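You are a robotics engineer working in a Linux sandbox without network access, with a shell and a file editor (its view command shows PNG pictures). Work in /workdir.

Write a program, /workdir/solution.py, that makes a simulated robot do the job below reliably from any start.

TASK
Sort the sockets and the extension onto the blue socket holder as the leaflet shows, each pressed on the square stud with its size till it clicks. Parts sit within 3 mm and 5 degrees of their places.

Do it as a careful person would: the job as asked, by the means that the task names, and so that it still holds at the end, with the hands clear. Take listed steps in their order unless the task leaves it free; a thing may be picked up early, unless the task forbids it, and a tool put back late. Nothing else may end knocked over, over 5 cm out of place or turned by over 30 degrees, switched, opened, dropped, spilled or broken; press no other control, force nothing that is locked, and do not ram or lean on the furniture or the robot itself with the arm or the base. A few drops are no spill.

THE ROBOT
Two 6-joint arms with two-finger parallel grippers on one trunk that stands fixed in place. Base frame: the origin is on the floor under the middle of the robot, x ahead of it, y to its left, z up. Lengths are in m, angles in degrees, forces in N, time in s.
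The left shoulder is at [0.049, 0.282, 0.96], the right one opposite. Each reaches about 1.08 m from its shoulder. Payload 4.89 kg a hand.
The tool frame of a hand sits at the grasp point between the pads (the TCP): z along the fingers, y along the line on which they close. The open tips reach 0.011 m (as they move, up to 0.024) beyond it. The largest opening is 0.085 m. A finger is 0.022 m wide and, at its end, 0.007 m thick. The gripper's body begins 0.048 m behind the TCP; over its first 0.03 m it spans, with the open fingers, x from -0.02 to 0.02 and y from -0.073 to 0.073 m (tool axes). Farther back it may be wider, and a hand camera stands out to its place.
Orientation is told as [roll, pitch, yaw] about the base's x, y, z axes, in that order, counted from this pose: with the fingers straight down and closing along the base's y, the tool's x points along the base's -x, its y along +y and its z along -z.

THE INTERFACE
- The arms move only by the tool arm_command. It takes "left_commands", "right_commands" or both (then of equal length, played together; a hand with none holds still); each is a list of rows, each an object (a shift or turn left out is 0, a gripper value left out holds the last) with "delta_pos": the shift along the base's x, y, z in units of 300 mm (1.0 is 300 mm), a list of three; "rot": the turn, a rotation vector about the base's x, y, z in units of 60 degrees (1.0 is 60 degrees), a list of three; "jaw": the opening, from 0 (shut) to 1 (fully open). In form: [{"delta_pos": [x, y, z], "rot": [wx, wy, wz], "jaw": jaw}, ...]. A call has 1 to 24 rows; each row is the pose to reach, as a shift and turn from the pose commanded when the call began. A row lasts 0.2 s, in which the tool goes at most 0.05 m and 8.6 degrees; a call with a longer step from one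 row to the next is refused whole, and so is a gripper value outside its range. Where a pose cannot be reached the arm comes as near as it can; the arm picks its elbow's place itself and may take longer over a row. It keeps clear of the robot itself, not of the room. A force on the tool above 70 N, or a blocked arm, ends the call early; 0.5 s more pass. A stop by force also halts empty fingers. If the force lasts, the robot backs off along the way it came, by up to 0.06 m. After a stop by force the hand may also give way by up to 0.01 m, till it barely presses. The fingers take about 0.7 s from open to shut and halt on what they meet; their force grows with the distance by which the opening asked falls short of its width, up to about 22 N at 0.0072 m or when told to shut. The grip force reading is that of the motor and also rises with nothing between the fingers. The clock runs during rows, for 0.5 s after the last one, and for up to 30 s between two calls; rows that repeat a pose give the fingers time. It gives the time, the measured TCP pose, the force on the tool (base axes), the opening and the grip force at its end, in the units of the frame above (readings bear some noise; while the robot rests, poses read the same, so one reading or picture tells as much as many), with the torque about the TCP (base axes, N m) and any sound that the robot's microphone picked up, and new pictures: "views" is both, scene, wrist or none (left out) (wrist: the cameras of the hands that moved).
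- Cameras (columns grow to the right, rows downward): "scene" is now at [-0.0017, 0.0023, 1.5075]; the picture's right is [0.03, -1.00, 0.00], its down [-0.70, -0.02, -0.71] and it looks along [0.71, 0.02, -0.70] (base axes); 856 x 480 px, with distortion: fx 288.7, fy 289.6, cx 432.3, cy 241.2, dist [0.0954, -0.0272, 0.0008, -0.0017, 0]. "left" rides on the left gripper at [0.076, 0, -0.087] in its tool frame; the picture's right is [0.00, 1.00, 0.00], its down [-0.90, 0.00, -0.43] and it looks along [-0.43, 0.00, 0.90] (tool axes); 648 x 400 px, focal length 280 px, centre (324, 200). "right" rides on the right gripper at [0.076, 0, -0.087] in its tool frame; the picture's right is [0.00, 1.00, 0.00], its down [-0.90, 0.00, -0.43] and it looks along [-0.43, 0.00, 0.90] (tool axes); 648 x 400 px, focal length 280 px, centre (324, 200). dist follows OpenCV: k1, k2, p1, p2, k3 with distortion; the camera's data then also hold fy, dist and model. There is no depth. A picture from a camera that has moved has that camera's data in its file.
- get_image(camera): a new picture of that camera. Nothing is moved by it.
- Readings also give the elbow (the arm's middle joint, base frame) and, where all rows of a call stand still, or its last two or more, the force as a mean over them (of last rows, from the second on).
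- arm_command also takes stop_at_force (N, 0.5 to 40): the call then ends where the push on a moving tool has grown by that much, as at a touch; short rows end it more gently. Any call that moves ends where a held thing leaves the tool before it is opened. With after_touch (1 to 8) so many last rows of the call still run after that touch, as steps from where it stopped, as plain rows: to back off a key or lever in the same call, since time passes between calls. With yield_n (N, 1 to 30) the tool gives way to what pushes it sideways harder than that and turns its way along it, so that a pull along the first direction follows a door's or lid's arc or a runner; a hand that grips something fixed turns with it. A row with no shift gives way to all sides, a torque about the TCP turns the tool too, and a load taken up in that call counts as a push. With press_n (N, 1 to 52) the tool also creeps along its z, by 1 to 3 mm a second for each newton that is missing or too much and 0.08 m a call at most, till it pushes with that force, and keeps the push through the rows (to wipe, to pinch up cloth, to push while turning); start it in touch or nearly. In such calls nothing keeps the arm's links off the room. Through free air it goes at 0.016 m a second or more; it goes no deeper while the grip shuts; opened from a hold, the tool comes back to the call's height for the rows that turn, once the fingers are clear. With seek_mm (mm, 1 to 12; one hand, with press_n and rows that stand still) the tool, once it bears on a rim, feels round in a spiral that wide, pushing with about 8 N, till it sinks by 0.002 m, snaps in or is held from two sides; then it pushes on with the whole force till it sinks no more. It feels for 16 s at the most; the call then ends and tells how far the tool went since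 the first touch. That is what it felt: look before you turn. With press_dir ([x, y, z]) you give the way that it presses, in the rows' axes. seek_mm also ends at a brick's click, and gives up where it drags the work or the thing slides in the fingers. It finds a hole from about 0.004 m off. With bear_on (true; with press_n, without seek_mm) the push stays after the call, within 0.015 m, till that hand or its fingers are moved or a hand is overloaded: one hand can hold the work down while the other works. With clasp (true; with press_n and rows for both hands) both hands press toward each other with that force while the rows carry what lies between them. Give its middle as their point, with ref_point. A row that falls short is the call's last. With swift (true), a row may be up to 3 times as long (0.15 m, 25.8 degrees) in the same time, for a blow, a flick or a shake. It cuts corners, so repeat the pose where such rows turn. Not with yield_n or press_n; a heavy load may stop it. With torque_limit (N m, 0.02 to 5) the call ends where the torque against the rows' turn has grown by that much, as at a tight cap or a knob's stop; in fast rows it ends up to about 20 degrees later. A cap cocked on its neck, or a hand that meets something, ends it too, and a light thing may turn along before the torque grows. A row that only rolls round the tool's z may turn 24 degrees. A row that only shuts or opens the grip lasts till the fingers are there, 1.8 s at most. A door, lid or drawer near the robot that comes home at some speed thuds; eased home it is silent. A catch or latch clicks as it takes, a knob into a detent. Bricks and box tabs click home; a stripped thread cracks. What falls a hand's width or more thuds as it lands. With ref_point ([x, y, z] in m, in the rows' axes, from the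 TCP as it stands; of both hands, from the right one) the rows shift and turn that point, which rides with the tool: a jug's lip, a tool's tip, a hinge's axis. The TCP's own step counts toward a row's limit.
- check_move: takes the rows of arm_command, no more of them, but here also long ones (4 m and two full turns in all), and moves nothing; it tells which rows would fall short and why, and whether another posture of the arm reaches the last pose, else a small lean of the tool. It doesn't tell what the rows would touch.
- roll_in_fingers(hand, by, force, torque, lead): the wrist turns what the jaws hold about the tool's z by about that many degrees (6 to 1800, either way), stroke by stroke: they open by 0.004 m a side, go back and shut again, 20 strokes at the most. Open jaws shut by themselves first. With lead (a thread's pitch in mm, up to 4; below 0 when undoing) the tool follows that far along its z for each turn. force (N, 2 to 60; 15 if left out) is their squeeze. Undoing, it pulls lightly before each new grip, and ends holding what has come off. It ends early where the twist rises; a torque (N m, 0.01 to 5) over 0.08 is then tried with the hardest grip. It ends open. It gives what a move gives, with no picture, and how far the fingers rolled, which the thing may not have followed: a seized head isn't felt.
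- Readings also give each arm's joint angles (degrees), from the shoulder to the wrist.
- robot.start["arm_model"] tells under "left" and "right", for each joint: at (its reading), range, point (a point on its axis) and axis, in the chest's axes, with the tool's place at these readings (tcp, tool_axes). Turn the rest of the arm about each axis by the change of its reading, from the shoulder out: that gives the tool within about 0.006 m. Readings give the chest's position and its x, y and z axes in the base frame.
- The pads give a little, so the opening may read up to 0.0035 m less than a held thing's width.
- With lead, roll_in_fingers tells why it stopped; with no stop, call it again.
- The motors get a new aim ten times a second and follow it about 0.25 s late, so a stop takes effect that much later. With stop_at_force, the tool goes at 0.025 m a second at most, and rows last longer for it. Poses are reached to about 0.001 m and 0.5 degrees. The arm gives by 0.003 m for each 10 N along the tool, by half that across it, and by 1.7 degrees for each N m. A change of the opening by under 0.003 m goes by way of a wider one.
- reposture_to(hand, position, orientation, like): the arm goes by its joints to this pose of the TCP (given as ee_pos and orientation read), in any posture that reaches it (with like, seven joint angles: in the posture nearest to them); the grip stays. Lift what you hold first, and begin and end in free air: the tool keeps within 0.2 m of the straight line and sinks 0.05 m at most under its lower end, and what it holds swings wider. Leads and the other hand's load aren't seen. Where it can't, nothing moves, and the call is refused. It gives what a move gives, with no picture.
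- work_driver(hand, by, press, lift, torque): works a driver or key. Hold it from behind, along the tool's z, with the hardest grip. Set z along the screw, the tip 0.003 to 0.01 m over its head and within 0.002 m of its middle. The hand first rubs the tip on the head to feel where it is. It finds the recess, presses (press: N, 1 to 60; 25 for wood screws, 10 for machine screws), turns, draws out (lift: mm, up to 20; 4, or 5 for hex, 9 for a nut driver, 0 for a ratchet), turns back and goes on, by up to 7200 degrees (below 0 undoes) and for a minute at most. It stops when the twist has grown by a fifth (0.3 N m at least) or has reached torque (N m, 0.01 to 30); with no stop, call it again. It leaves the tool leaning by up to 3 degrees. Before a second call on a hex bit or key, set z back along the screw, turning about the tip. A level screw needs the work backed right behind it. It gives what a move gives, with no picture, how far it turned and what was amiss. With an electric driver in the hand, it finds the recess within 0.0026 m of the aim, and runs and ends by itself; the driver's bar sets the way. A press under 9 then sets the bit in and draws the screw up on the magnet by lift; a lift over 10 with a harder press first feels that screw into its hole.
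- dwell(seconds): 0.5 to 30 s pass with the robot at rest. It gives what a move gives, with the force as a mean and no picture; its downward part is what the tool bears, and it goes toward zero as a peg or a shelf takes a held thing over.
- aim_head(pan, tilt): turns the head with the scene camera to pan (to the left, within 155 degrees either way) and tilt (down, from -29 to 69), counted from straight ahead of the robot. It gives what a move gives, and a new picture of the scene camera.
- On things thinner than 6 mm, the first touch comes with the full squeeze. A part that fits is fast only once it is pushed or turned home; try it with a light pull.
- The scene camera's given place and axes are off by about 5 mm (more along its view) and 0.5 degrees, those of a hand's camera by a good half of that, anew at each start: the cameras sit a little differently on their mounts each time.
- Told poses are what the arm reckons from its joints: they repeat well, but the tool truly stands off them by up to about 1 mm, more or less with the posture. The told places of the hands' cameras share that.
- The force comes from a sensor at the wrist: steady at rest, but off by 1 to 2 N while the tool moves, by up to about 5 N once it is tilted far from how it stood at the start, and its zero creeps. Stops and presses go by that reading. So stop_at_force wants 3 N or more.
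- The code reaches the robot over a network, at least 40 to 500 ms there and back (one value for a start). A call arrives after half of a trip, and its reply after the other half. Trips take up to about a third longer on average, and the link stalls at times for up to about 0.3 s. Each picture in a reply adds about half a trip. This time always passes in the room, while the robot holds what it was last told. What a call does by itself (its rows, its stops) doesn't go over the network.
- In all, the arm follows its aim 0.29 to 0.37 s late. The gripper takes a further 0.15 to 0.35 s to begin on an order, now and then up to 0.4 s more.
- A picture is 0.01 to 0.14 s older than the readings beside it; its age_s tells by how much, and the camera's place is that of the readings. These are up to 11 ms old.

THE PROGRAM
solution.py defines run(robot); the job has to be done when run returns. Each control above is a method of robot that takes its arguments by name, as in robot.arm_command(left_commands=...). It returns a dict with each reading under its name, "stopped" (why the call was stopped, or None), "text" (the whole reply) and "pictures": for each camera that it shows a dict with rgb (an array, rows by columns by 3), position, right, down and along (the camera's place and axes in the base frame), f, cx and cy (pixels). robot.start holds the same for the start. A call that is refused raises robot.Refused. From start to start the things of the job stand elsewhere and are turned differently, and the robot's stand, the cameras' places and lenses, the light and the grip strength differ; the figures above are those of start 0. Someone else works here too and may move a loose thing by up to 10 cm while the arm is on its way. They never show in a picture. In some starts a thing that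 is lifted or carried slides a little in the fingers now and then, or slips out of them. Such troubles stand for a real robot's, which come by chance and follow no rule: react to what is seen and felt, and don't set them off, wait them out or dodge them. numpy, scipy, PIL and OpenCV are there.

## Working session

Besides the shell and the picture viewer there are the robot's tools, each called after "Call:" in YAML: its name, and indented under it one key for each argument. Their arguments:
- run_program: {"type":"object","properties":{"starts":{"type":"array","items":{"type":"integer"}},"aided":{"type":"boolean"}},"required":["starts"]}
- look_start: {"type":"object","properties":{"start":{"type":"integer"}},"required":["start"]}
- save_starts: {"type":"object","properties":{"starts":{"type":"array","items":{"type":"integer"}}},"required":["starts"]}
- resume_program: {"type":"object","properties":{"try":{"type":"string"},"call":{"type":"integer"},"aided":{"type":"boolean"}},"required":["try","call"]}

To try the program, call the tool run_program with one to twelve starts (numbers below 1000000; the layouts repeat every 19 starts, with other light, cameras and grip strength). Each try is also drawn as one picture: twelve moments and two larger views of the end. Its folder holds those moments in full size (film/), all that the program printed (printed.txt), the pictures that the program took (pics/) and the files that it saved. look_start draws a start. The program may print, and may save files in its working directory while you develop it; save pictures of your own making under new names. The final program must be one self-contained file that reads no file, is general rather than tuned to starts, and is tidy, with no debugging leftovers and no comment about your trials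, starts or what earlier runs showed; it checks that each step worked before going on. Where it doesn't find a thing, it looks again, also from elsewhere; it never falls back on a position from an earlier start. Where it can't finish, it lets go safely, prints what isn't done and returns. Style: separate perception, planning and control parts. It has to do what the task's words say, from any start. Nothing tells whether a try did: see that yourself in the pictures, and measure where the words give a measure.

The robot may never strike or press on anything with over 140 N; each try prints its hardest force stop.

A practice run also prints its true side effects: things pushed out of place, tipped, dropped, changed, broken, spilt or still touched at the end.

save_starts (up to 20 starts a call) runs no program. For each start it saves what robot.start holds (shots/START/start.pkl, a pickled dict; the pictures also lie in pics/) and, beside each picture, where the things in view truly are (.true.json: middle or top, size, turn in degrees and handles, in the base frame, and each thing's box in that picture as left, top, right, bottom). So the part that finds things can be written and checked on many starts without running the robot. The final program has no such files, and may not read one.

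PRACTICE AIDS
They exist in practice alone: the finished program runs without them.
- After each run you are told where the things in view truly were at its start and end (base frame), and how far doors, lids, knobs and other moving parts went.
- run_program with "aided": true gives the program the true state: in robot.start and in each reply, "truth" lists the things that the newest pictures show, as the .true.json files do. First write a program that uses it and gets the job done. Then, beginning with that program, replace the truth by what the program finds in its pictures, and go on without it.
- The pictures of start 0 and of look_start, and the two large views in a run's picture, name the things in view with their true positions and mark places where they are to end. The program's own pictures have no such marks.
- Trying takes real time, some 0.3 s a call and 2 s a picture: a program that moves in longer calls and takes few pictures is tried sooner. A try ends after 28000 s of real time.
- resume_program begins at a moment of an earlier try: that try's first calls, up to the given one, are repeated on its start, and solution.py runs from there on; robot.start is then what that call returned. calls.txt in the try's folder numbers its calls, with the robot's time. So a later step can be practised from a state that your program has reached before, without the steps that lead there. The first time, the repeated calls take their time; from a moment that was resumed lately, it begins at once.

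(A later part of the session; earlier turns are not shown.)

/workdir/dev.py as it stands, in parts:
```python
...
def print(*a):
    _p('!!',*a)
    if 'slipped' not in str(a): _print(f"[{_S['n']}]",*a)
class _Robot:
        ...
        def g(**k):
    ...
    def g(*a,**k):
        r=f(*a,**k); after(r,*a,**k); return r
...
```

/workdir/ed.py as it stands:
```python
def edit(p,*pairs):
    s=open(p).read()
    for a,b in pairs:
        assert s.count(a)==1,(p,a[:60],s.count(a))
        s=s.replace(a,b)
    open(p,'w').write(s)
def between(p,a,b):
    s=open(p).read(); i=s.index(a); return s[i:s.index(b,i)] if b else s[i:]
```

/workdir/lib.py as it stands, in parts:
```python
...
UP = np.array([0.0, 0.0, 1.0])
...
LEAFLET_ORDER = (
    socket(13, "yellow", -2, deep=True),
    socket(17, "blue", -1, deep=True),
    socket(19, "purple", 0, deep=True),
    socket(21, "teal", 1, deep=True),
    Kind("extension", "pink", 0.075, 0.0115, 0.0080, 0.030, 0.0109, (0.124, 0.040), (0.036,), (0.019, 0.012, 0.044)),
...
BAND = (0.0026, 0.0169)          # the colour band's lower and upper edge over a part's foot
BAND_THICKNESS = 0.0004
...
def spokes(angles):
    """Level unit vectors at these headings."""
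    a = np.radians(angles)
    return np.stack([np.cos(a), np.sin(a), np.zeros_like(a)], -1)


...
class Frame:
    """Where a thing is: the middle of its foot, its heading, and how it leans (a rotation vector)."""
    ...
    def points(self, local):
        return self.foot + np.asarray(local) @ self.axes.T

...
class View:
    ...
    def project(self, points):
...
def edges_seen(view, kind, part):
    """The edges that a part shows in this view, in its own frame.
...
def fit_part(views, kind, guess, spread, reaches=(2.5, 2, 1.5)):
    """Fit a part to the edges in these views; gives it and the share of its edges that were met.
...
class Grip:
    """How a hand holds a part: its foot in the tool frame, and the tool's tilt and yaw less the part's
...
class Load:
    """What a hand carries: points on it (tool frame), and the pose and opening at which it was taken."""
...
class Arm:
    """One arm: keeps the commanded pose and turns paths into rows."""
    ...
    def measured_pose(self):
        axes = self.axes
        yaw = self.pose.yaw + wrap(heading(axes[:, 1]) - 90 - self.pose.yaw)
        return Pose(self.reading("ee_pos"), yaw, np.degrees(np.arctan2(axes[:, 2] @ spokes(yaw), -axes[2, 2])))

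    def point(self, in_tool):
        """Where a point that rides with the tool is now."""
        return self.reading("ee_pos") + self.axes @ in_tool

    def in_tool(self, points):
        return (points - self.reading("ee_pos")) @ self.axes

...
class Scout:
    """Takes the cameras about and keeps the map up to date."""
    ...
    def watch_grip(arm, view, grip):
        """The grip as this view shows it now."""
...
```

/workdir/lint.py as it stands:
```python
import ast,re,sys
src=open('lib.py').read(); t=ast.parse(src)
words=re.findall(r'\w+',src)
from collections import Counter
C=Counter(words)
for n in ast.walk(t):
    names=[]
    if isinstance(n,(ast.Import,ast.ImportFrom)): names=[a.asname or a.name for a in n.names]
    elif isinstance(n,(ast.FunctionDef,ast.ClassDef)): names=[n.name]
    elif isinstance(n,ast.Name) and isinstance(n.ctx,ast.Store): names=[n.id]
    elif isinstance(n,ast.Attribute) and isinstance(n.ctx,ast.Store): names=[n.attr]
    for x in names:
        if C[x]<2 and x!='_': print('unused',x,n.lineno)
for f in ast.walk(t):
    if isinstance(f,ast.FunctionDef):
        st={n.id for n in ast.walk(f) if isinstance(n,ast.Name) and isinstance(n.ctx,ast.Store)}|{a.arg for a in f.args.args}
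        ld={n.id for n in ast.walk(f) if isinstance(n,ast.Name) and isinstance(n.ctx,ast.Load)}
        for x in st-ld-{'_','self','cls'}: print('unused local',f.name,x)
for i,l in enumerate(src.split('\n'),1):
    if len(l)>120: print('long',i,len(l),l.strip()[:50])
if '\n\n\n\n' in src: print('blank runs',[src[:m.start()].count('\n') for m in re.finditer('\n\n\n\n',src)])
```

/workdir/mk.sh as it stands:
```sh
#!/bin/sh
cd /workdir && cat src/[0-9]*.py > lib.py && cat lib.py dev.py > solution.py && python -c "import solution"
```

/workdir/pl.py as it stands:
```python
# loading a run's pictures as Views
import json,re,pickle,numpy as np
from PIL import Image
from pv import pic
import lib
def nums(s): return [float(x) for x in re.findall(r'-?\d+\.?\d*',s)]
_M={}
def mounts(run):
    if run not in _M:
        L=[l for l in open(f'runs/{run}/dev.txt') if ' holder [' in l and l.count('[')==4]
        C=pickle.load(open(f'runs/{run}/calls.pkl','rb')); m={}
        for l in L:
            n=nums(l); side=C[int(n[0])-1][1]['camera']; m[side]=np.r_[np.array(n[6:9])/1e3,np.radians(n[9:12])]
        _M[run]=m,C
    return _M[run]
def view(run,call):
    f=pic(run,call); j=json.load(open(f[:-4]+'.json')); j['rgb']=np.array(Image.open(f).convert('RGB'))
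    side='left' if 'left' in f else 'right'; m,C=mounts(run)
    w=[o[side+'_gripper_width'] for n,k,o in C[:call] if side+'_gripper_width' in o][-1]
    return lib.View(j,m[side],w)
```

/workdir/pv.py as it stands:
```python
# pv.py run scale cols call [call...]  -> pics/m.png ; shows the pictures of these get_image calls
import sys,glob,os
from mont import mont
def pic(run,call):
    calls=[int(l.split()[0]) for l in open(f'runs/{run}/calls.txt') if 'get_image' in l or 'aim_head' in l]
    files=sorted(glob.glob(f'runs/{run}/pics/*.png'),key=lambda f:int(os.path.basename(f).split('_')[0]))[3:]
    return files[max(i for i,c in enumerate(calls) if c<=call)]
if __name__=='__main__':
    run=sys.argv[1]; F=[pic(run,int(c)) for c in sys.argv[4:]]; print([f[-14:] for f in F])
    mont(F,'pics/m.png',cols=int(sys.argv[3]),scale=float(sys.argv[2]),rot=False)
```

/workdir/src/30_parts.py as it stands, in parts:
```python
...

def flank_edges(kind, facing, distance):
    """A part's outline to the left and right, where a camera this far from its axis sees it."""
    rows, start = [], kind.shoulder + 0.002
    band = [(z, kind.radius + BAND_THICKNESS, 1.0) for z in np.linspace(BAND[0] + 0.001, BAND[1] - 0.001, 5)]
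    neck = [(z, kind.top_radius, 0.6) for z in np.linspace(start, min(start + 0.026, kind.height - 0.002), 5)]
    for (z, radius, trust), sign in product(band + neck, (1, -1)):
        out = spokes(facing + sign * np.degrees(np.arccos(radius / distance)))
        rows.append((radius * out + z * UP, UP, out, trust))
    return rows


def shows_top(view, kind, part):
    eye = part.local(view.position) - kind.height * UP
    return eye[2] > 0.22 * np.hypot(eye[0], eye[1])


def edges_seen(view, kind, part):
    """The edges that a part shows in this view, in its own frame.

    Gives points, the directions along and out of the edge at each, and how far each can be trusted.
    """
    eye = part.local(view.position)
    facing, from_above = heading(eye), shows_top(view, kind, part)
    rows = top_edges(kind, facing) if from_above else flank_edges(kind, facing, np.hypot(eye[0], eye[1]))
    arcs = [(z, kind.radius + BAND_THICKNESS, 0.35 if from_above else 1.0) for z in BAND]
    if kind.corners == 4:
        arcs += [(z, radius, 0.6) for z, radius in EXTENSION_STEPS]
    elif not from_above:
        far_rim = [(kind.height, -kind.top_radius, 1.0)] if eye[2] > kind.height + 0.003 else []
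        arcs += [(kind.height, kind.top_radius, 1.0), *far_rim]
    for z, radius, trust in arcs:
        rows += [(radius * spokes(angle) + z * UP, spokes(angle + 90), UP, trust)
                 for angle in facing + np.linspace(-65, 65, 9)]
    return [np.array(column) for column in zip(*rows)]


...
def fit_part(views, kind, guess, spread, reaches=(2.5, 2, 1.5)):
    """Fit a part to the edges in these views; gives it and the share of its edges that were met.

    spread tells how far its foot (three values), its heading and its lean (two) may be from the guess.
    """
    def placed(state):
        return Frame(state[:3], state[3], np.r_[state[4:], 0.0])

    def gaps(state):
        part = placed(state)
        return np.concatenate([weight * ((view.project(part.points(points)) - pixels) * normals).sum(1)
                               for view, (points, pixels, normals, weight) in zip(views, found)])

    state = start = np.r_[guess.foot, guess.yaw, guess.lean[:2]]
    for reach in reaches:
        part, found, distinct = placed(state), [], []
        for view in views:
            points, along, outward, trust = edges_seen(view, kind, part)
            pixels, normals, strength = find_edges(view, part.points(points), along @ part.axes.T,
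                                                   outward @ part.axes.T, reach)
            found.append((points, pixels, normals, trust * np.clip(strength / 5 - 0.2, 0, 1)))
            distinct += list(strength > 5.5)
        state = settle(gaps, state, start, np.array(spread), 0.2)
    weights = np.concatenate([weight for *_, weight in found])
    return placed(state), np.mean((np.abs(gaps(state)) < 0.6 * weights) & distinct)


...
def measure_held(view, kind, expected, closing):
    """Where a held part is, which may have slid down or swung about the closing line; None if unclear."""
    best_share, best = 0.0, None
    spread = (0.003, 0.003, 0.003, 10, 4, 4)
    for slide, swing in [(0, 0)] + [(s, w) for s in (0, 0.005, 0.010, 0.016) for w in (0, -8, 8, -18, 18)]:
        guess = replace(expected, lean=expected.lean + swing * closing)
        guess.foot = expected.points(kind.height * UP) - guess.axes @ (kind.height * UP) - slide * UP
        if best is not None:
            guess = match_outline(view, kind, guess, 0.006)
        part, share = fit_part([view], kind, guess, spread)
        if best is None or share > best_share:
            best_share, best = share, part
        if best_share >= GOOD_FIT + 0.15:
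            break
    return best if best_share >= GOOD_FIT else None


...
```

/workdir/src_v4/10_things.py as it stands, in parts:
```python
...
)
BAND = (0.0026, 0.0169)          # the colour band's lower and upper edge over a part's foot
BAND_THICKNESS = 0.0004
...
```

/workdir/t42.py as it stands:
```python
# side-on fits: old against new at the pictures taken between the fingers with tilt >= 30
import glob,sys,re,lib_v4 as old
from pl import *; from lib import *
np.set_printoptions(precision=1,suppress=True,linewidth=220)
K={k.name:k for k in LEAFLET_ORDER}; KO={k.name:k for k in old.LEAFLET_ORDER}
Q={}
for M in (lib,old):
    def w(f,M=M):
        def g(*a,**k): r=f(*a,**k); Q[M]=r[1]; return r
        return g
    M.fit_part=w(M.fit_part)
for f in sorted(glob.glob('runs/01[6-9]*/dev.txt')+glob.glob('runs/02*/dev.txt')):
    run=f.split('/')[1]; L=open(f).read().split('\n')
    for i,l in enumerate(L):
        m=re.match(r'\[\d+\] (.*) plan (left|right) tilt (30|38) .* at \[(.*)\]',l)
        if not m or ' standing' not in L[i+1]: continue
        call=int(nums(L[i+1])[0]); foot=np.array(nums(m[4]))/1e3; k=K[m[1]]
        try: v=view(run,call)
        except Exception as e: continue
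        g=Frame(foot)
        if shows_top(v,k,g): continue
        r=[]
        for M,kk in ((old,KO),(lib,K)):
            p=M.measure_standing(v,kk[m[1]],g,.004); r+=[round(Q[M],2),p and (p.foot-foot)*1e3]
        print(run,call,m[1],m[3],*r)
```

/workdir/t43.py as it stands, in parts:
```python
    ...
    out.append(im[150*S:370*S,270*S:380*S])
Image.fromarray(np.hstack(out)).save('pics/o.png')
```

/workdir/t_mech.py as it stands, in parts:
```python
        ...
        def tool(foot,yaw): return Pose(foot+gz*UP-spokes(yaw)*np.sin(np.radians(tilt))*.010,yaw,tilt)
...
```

```bash
cd /workdir && python - <<'E'
from ed import *
edit('src/10_things.py',('BAND = (0.0026, 0.0169) ','BAND = (0.0040, 0.0168) '))
edit('src/30_parts.py',
('''        arcs += [(kind.height, kind.top_radius, 1.0), *far_rim]
''','''        arcs += [(0.0, kind.radius, 0.6), (kind.height, kind.top_radius, 1.0), *far_rim]
'''))
E
./build.sh; python t42.py; cat t24.py t26.py | head -70
```

```text
016_start41 197 deep socket 21 30 0.78 [0.3 0.2 0. ] 0.86 [-0.1 -0.2  0.1]
016_start41 243 deep socket 21 30 0.74 [ 0.2  0.4 -0. ] 0.82 [-0.2 -0.1  0.1]
016_start42 2159 deep socket 17 38 0.62 [ 4.2  4.  -0.2] 0.64 [ 3.6 -0.4 -0.9]
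016_start42 2593 socket 19 38 0.47 None 0.48 None
016_start42 2632 socket 19 38 0.46 None 0.54 None
017_start44 90 deep socket 17 30 0.75 [ 0.2 -0.4  0.2] 0.85 [-0.4  0.   0.3]
017_start47 2263 socket 22 38 0.78 [0.3 0.3 0.1] 0.82 [0.2 0.2 0.1]
018_start55 265 deep socket 19 30 0.92 [ 0.5  0.1 -0.4] 0.92 [ 0.5  0.1 -0.4]
019_start60 253 deep socket 21 30 0.76 [-2.3 -2.4  0.2] 0.83 [-0.3 -0.3 -0.1]
019_start63 79 deep socket 17 30 0.81 [0.  0.6 0.2] 0.86 [-0.4  0.8  0.2]
020_start60 157 deep socket 21 30 0.65 [0.2 0.4 0.1] 0.8 [-0.3 -0.2  0.1]
020_start60 205 deep socket 21 30 0.74 [0.1 0.4 0.2] 0.82 [-0.3 -0.   0.3]
021_start60 142 deep socket 21 38 0.49 None 0.89 [-0.1 -0.1  0.2]
021_start60 156 deep socket 21 38 0.33 None 0.84 [-0.4 -0.3  0.6]
021_start60 170 deep socket 21 38 0.46 None 0.84 [-0.4 -0.2  0.5]
021_start60 184 deep socket 21 38 0.42 None 0.93 [-0.5 -0.2  0.4]
021_start60 219 deep socket 21 38 0.31 None 0.93 [0.  0.2 0.3]
021_start60 233 deep socket 21 38 0.47 None 0.8 [-0.4 -0.4  0.3]
021_start60 607 deep socket 21 38 0.38 None 0.82 [-0.5 -0.6  0.2]
021_start60 621 deep socket 21 38 0.36 None 0.77 [ 0.2  0.1 -0. ]
021_start60 635 deep socket 21 38 0.46 None 0.79 [-1.2  0.2  0.3]
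021_start60 663 deep socket 21 38 0.36 None 0.77 [-0.5 -0.2  0.3]
021_start60 729 deep socket 21 38 0.49 None 0.82 [-1.2 -0.   0.6]
# identify on all events: compares with truth
from de import *
import sys,time
from multiprocessing import Pool
cv2.setNumThreads(1)
def one(f):
    e,V,b,k=load(f); t0=time.time()
    T=[t for t in e['true'] if apart(t[0],e['place'])<0.065]
    R=[identify(V,b,k,e["place"])]
    err=[min([np.linalg.norm(p.points(k.height/2*UP)-c)+0.0003*abs(p.tipped-tl) for c,tl in e['true']]+[1]) for s,p in R]
    good=max([s for (s,p),x in zip(R,err) if x<0.008],default=0); bad=max([s for (s,p),x in zip(R,err) if x>=0.008],default=0)
    return f[3:10],k.name.replace('socket ','').replace('deep ','d').replace('extension','ext'),T and (T[0][1],'H' if b.off_holder(T[0][0])<0.005 else ''),good,bad,time.time()-t0
if __name__=='__main__':
    R=Pool(2).map(one,sorted(glob.glob('ev/4*identify.pkl')))
    pickle.dump(R,open('t24.pkl','wb'))
    P=[r for r in R if r[2]]; N=[r for r in R if not r[2]]
    print('present',len(P),'good scores',np.percentile([r[3] for r in P],[5,10,25,50,75]).round(2),'time',np.mean([r[5] for r in R]).round(1))
    print(' weak:',' | '.join('%s %s/%d%s %d,%d'%(r[0],r[1],*r[2],100*r[3],100*r[4]) for r in P if r[3]<float(sys.argv[1]) or r[4]>r[3]))
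    print('absent',len(N),'ghosts',np.percentile([r[4] for r in N if r[3]<r[4]],[50,75,90,95,100]).round(2))
    print(' worst:',' | '.join('%s %s %d'%(r[0],r[1],100*r[4]) for r in sorted([r for r in N if r[3]<r[4]],key=lambda r:-r[4])[:12]))
from t25 import *
np.set_printoptions(precision=0,suppress=True,linewidth=200)
rows=[]
for n in sys.argv[1:]:
    e,V,b,k=load(n); s,p=identify(V,b,k,e['place']); c=p.points(k.height/2*UP)
    print(n,k.name,'place',e['place']*1e3,'->%.2f'%s,c*1e3,round(p.tipped),'true',[(t*1e3,tl) for t,tl in e['true']])
    r=np.hstack([crop(v,c,part=p,k=k) for v in V[:3]]); cv2.putText(r,n+' '+k.name,(2,12),0,.45,(255,255,0)); rows.append(r)
sheet(rows)
```

```bash
cd /workdir && cat > t45.py <<'E'
# held fits, old against new: change from one picture to the next
import glob,sys,re,lib_v4 as old
from pl import *; from lib import *
from multiprocessing import Pool
cv2.setNumThreads(1)
np.set_printoptions(precision=2,suppress=True,linewidth=220)
K={k.name:k for k in LEAFLET_ORDER}; KO={k.name:k for k in old.LEAFLET_ORDER}
def one(f):
    run=f.split('/')[1]; L=open(f).read().split('\n'); out=[]; G=None
    for l in L:
        m=re.match(r'\[\d+\] (.*) plan (left|right) tilt (\d+)',l)
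        if m: name,side,tilt=m[1],m[2],int(m[3]); G=None
        if ' grip [' not in l: continue
        n=nums(l); call=int(n[0]); first=G is None
        if first: G={M:M.Grip(kk[name],n[7],np.array(n[1:4])/1e3,n[4],n[5]) for M,kk in ((old,KO),(lib,K))}
        C=mounts(run)[1]; rep=[o for nm,k,o in C[:call] if side+'_ee_pos' in o][-1]
        class R: start=rep
        v=view(run,call); row=[]
        for M in (old,lib):
            arm=M.Arm(R,side); arm.load=M.Load(None,None,None,0)
            try: g=M.Scout.watch_grip(arm,v,G[M]); d=np.r_[(g.foot-G[M].foot)*1e3,g.tilt-G[M].tilt,g.twist-G[M].twist]; G[M]=g
            except M.Trouble: d=np.full(5,np.nan)
            row.append(d)
        if not first and 'CHANGED' not in l: out.append((run,call,name,tilt,np.array(row)))
    return out
if __name__=='__main__':
    R=sum(Pool(2).map(one,sorted(glob.glob('runs/019*/dev.txt')+glob.glob('runs/02*/dev.txt'))),[])
    for t in (0,10,20,30,38):
        for deep in (0,1):
            A=np.array([r[4] for r in R if r[3]==t and (K[r[2]].height>.05)==deep])
            if len(A): print(t,deep,len(A),'fail',np.isnan(A[:,:,0]).sum(0),'rms old',np.sqrt(np.nanmean(A[:,0]**2,0)),'new',np.sqrt(np.nanmean(A[:,1]**2,0)))
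E
python t45.py; python t24.py 0.36
```

```text
0 0 546 fail [0 0] rms old [0.62 0.43 0.42 0.51 1.2 ] new [0.45 0.41 0.35 0.33 1.2 ]
0 1 312 fail [0 0] rms old [0.54 0.43 0.62 0.31 1.08] new [0.53 0.43 0.41 0.24 0.45]
10 0 149 fail [0 0] rms old [0.61 0.39 0.43 0.58 0.81] new [0.44 0.36 0.34 0.28 0.88]
10 1 51 fail [0 0] rms old [0.58 0.4  0.35 0.22 0.23] new [0.63 0.39 0.38 0.22 0.29]
20 0 92 fail [0 0] rms old [0.58 0.43 0.53 0.25 0.57] new [0.44 0.42 0.46 0.2  0.57]
20 1 81 fail [0 0] rms old [0.65 0.37 0.49 0.32 0.42] new [0.44 0.38 0.36 0.24 0.39]
30 0 13 fail [0 0] rms old [0.5  0.36 0.58 0.14 0.64] new [0.46 0.34 0.48 0.18 0.58]
30 1 31 fail [0 2] rms old [1.14 0.59 1.08 1.82 5.27] new [0.59 0.39 0.76 0.74 3.4 ]
present 70 good scores [0.46 0.49 0.58 0.61 0.67] time 2.0
 weak: 49_0903 22/90 0,24 | 49_0910 22/90 0,26
absent 53 ghosts [0.13 0.2  0.23 0.26 0.37]
 worst: 45_0509 22 36 | 49_0418 14 32 | 47_2040 17 27 | 47_1799 17 24 | 48_0330 ext 23 | 49_0597 14 22 | 49_0695 17 22 | 47_2033 17 22 | 47_1547 17 21 | 49_0181 d19 21 | 47_1495 17 20 | 44_0174 d17 20
```

```bash
cd /workdir && cat > t46.py <<'E'
from t45 import *
for f in ('019_start60','019_start63','020_start60','018_start55','017_start44','016_start41'):
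    for r in one(f'runs/{f}/dev.txt'):
        if r[3]>=30 and 'deep' in r[2]: print(*r[:4],r[4][0],r[4][1])
E
python t46.py
```

```text
Still running in the background as job /tmp/bash_jobs.1000/1271e4f81745 (pid 8154).
```

```bash
sleep 5; cat /tmp/bash_jobs.1000/1271e4f81745/stdout; ps aux --sort=-%cpu | head -5
```

```text
USER       PID %CPU %MEM    VSZ   RSS TTY      STAT START   TIME COMMAND
root      5082  0.7  0.0      0     0 ?        I    Dec23   1:52 [kdamond.0]
root         1  0.5  0.3  66392 13828 ?        S<Ll Dec23   3:34 /process_api --firecracker-init --addr 0.0.0.0:2024 --max-ws-buffer-size 32768 --block-local-connections --log-vsock-port 5002 --control-vsock-port 5001 --listen-vsock-port 2024 --tcp-readiness-only --auth-required
```

```bash
kill -- -$(cat /tmp/bash_jobs.1000/1271e4f81745/pid); cd /workdir && sed -i '1a import faulthandler; faulthandler.dump_traceback_later(100,exit=True)' t46.py && python -u t46.py
```

```text
019_start60 257 deep socket 21 30 [-0.34 -0.45  0.04  0.16  1.3 ] [-0.15 -0.13  0.02  0.46 -0.6 ]
019_start60 260 deep socket 21 30 [ 0.68  0.5  -0.45 -0.04 -0.74] [-0.03  0.16  0.17  0.16 -0.31]
019_start60 266 deep socket 21 30 [-0.22 -0.09  0.28 -0.15  3.14] [ 0.41  0.05 -0.1  -0.04  0.04]
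019_start60 269 deep socket 21 30 [ 0.67  0.48 -0.24  0.14 -1.89] [ 0.12  0.23 -0.17 -0.55 -0.1 ]
019_start60 274 deep socket 21 30 [-0.9  -0.79  0.39 -0.12  1.35] [-0.24 -0.51  0.27  0.59 -1.54]
019_start60 277 deep socket 21 30 [ 0.67  0.51 -0.02  0.14 -1.58] [ 0.4   0.3   0.17  0.18 -0.23]
019_start60 283 deep socket 21 30 [-0.17  0.03  0.17 -0.09  1.25] [-0.05  0.11  0.05 -0.16  0.08]
019_start60 286 deep socket 21 30 [-0.17  0.21 -0.52 -0.08 -1.69] [-0.41  0.14 -0.57 -0.57 -0.23]
019_start60 292 deep socket 21 30 [-0.34 -1.16  0.44  0.13  2.61] [-0.06 -0.6   0.38  0.49 -0.2 ]
019_start60 295 deep socket 21 30 [ 0.85  0.81 -0.52  0.3  -3.44] [ 2.11  0.61 -3.75  1.06 -6.27]
019_start60 300 deep socket 21 30 [-0.73 -0.26  0.3  -0.36  4.89] [-0.39 -0.52 -0.56 -1.96  9.98]
019_start60 303 deep socket 21 30 [ 0.11  0.36 -0.14  0.07 -1.42] [-0.17  0.44  0.27  0.44 -9.7 ]
019_start60 308 deep socket 21 30 [ 0.54  0.19  0.21 -0.   -2.35] [ 0.6  -0.03  0.17 -0.13  9.03]
019_start60 311 deep socket 21 30 [ 0.01 -0.2   0.15  0.03  0.48] [nan nan nan nan nan]
019_start63 84 deep socket 17 30 [ 0.8  -0.25 -0.68  0.13  0.39] [ 0.32  0.01 -0.53 -0.36 -0.37]
019_start63 87 deep socket 17 30 [ 0.12 -0.46  0.65 -0.05  0.21] [ 1.2  -0.51 -0.04  2.31 -0.52]
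019_start63 92 deep socket 17 30 [  4.69   1.19  -4.73   7.45 -15.21] [-0.88  1.02  0.25 -1.04 -3.65]
019_start63 95 deep socket 17 30 [-2.49 -0.45  2.53 -6.85 11.06] [nan nan nan nan nan]Timeout (0:01:40)!
Thread 0x00007f31642b6780 (most recent call first):
  File "/workdir/lib.py", line 268 in project
  File "/workdir/lib.py", line 737 in match_outline
  File "/workdir/lib.py", line 786 in measure_held
  File "/workdir/lib.py", line 1885 in watch_grip
  File "/workdir/t45.py", line 21 in one
  File "/workdir/t46.py", line 4 in <module>
```

```bash
cd /workdir && cat > t47.py <<'E'
import sys
from pl import *; from lib import *
np.set_printoptions(precision=2,suppress=True,linewidth=220)
K={k.name:k for k in LEAFLET_ORDER}
out=[];S=3
for run,call,name,side,foot,tilt in (('019_start60',295,'deep socket 21','right',(24.4,.1,50.4),30.4),('019_start60',311,'deep socket 21','right',(24.4,.1,50.4),30.4),('019_start63',92,'deep socket 17','left',(22.3,-.5,52),30),('019_start63',95,'deep socket 17','left',(22.3,-.5,52),30)):
    C=mounts(run)[1]; rep=[o for nm,k,o in C[:call] if side+'_ee_pos' in o][-1]
    class R: start=rep
    arm=Arm(R,side); tool=arm.measured_pose(); v=view(run,call); k=K[name]
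    e=Frame(arm.point(np.array(foot)/1e3),0,(tilt-tool.tilt)*spokes(tool.yaw+90))
    p,q=fit_part([v],k,e,(0.003, 0.003, 0.003, 10, 4, 4)); print(arm.in_tool(p.foot)*1e3,p.lean,q)
    im=cv2.resize(v.rgb.astype(np.uint8),None,fx=S,fy=S,interpolation=cv2.INTER_CUBIC)
    for x,y in v.project(p.points(edges_seen(v,k,p)[0])): cv2.circle(im,(int(x*S),int(y*S)),1,(0,255,0),-1)
    out.append(im[145*S:375*S,270*S:380*S])
Image.fromarray(np.hstack(out)).save('pics/o.png')
E
timeout 100 python t47.py
```

```text
[23.06  0.25 51.69] [-1.31  0.08  0.  ] 0.5692307692307692
[23.5   0.52 51.83] [-0.27  0.84  0.  ] 0.5076923076923077
[23.    0.2  51.51] [-1.38  0.82  0.  ] 0.7230769230769231
[23.02  0.21 51.67] [-1.7   0.91  0.  ] 0.5230769230769231
```

View /workdir/pics/o.png

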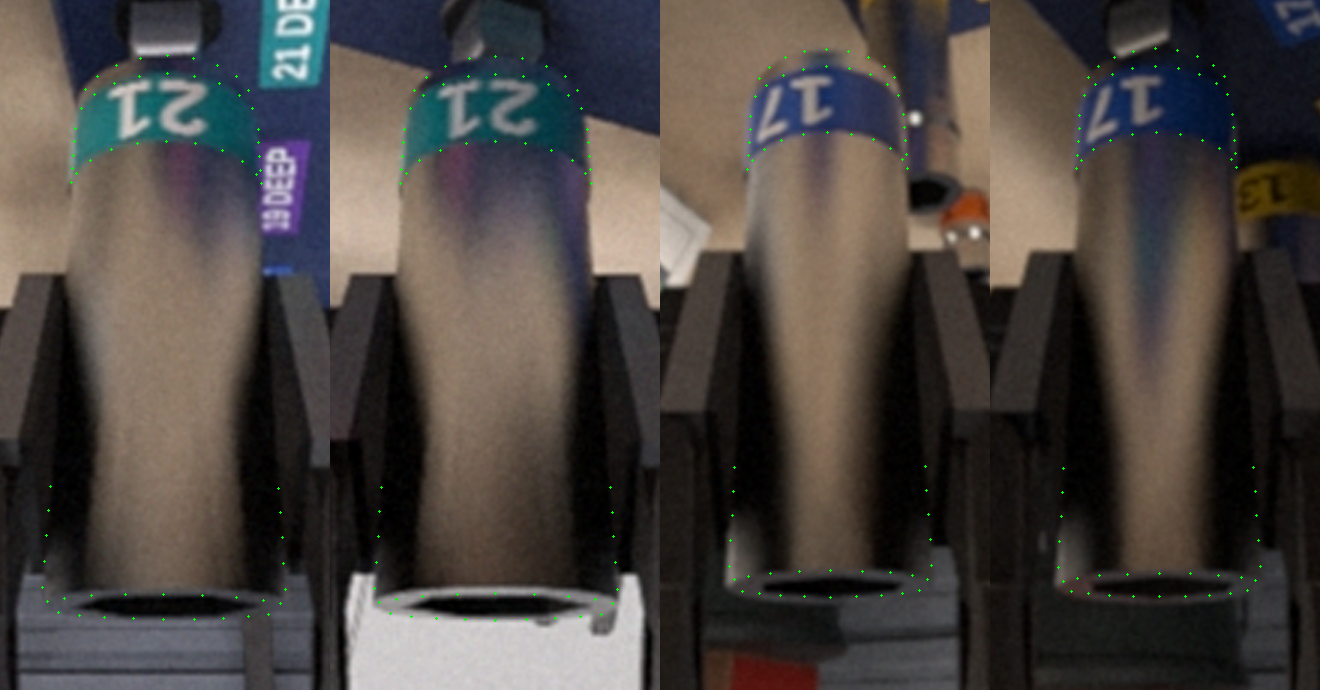

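```bash
cd /workdir && python - <<'E'
from ed import *
s=open('src/30_parts.py').read()
a=s.index('def flank_edges'); b=s.index('def shows_top')
s=s[:a]+'''def flank_edges(kind, facing, distance):
    """The band's outline to the left and right, where a camera this far from the part's axis sees it."""
    radius = kind.radius + BAND_THICKNESS
    outs = spokes(facing + np.degrees(np.arccos(radius / max(distance, radius))) * np.array([1, -1]))
    return [(radius * out + z * UP, UP, out, 1.0) for out in outs for z in np.linspace(*BAND, 7)[1:-1]]


'''+s[b:]
open('src/30_parts.py','w').write(s)
edit('src/30_parts.py',
('arcs += [(0.0, kind.radius, 0.6), (kind.height, kind.top_radius, 1.0), *far_rim]','arcs += [(kind.height, kind.top_radius, 1.0), *far_rim]'),
('''    state = start = np.r_[guess.foot, guess.yaw, guess.lean[:2]]
''','''    state = start = np.r_[guess.foot, guess.yaw, guess.lean[:2]]
    if not any(shows_top(view, kind, guess) for view in views):
        spread = (*spread[:3], 0.01, *spread[4:])
'''),
('if best is None or share > best_share:','if best is None or share > best_share + 0.05:'))
E
./build.sh; python t42.py | cut -d' ' -f1,2,5- ; sed -i "s/,'018_start55','017_start44','016_start41'//" t46.py; timeout 200 python -u t46.py
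```

```text
016_start41 197 21 30 0.78 [0.3 0.2 0. ] 0.72 [ 0.1 -0.   0.1]
016_start41 243 21 30 0.74 [ 0.2  0.4 -0. ] 0.76 [-0.1  0.   0.1]
016_start42 2159 17 38 0.62 [ 4.2  4.  -0.2] 0.65 [ 3.4 -0.3 -0.9]
016_start42 2593 38 0.47 None 0.3 None
016_start42 2632 38 0.46 None 0.39 None
017_start44 90 17 30 0.75 [ 0.2 -0.4  0.2] 0.87 [-0.3  0.   0.2]
017_start47 2263 38 0.78 [0.3 0.3 0.1] 0.76 [0.5 0.2 0. ]
018_start55 265 19 30 0.92 [ 0.5  0.1 -0.4] 0.96 [ 0.5  0.1 -0.4]
019_start60 253 21 30 0.76 [-2.3 -2.4  0.2] 0.74 [-0.2 -0.2 -0.1]
019_start63 79 17 30 0.81 [0.  0.6 0.2] 0.8 [-0.2  0.7  0.2]
020_start60 157 21 30 0.65 [0.2 0.4 0.1] 0.7 [-0.1 -0.   0.1]
020_start60 205 21 30 0.74 [0.1 0.4 0.2] 0.72 [-0.1  0.1  0.2]
021_start60 142 21 38 0.49 None 0.84 [0.1 0.  0.2]
021_start60 156 21 38 0.33 None 0.78 [-0.2 -0.1  0.6]
021_start60 170 21 38 0.46 None 0.78 [-0.3 -0.1  0.5]
021_start60 184 21 38 0.42 None 0.89 [-0.3 -0.   0.4]
021_start60 219 21 38 0.31 None 0.92 [0.1 0.2 0.2]
021_start60 233 21 38 0.47 None 0.81 [-0.3 -0.3  0.3]
021_start60 607 21 38 0.38 None 0.84 [-0.4 -0.7  0.2]
021_start60 621 21 38 0.36 None 0.78 [ 0.2  0.2 -0. ]
021_start60 635 21 38 0.46 None 0.62 [-0.5  0.3  0.1]
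021_start60 663 21 38 0.36 None 0.76 [-0.4 -0.2  0.3]
021_start60 729 21 38 0.49 None 0.76 [-0.8 -0.1  0.4]
019_start60 257 deep socket 21 30 [-0.34 -0.45  0.04  0.16  1.3 ] [-3.59 -0.8   2.13  0.6  -0.  ]
019_start60 260 deep socket 21 30 [ 0.68  0.5  -0.45 -0.04 -0.74] [-0.11  0.02  0.22  0.11 -0.  ]
019_start60 266 deep socket 21 30 [-0.22 -0.09  0.28 -0.15  3.14] [ 0.37 -0.24 -0.04 -0.09  0.  ]
019_start60 269 deep socket 21 30 [ 0.67  0.48 -0.24  0.14 -1.89] [-0.01  0.35 -0.02 -0.43 -0.  ]
019_start60 274 deep socket 21 30 [-0.9  -0.79  0.39 -0.12  1.35] [-0.6  -0.83  0.65 -0.41  0.  ]
019_start60 277 deep socket 21 30 [ 0.67  0.51 -0.02  0.14 -1.58] [ 0.78  0.76 -0.61  0.65  0.  ]
019_start60 283 deep socket 21 30 [-0.17  0.03  0.17 -0.09  1.25] [ 0.11 -0.23  0.22  0.3   0.  ]
019_start60 286 deep socket 21 30 [-0.17  0.21 -0.52 -0.08 -1.69] [-1.26  0.19  0.26 -1.58  0.  ]
019_start60 292 deep socket 21 30 [-0.34 -1.16  0.44  0.13  2.61] [ 0.76 -0.32 -0.37  1.38  0.  ]
019_start60 295 deep socket 21 30 [ 0.85  0.81 -0.52  0.3  -3.44] [nan nan nan nan nan]
019_start60 300 deep socket 21 30 [-0.73 -0.26  0.3  -0.36  4.89] [-0.28 -0.15  0.33 -0.67 -0.  ]
019_start60 303 deep socket 21 30 [ 0.11  0.36 -0.14  0.07 -1.42] [-0.21  0.47  0.02 -0.12  0.  ]
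019_start60 308 deep socket 21 30 [ 0.54  0.19  0.21 -0.   -2.35] [ 0.7   0.05  0.12 -0.01  0.  ]
019_start60 311 deep socket 21 30 [ 0.01 -0.2   0.15  0.03  0.48] [-0.27 -0.16  0.   -0.66  0.  ]
019_start63 84 deep socket 17 30 [ 0.8  -0.25 -0.68  0.13  0.39] [ 0.59 -0.1  -0.14  0.85  0.  ]
019_start63 87 deep socket 17 30 [ 0.12 -0.46  0.65 -0.05  0.21] [ 1.01 -0.39 -0.43  1.28 -0.  ]
019_start63 92 deep socket 17 30 [  4.69   1.19  -4.73   7.45 -15.21] [-0.73  1.07  0.13 -0.92 -0.  ]
019_start63 95 deep socket 17 30 [-2.49 -0.45  2.53 -6.85 11.06] [-0.34  0.07  0.37  0.08 -0.  ]Timeout (0:01:40)!
Thread 0x00007f39b5abc780 (most recent call first):
  File "/workdir/lib_v4.py", line 727 in placed
  File "/workdir/lib_v4.py", line 731 in gaps
  File "/workdir/lib_v4.py", line 474 in misses
  File "/workdir/lib_v4.py", line 476 in settle
  File "/workdir/lib_v4.py", line 743 in fit_part
  File "/workdir/lib_v4.py", line 763 in measure_held
  File "/workdir/lib_v4.py", line 1860 in watch_grip
  File "/workdir/t45.py", line 21 in one
  File "/workdir/t46.py", line 4 in <module>
```

```bash
cd /workdir && ./mk.sh && python lint.py
```

```text
(no output)
```

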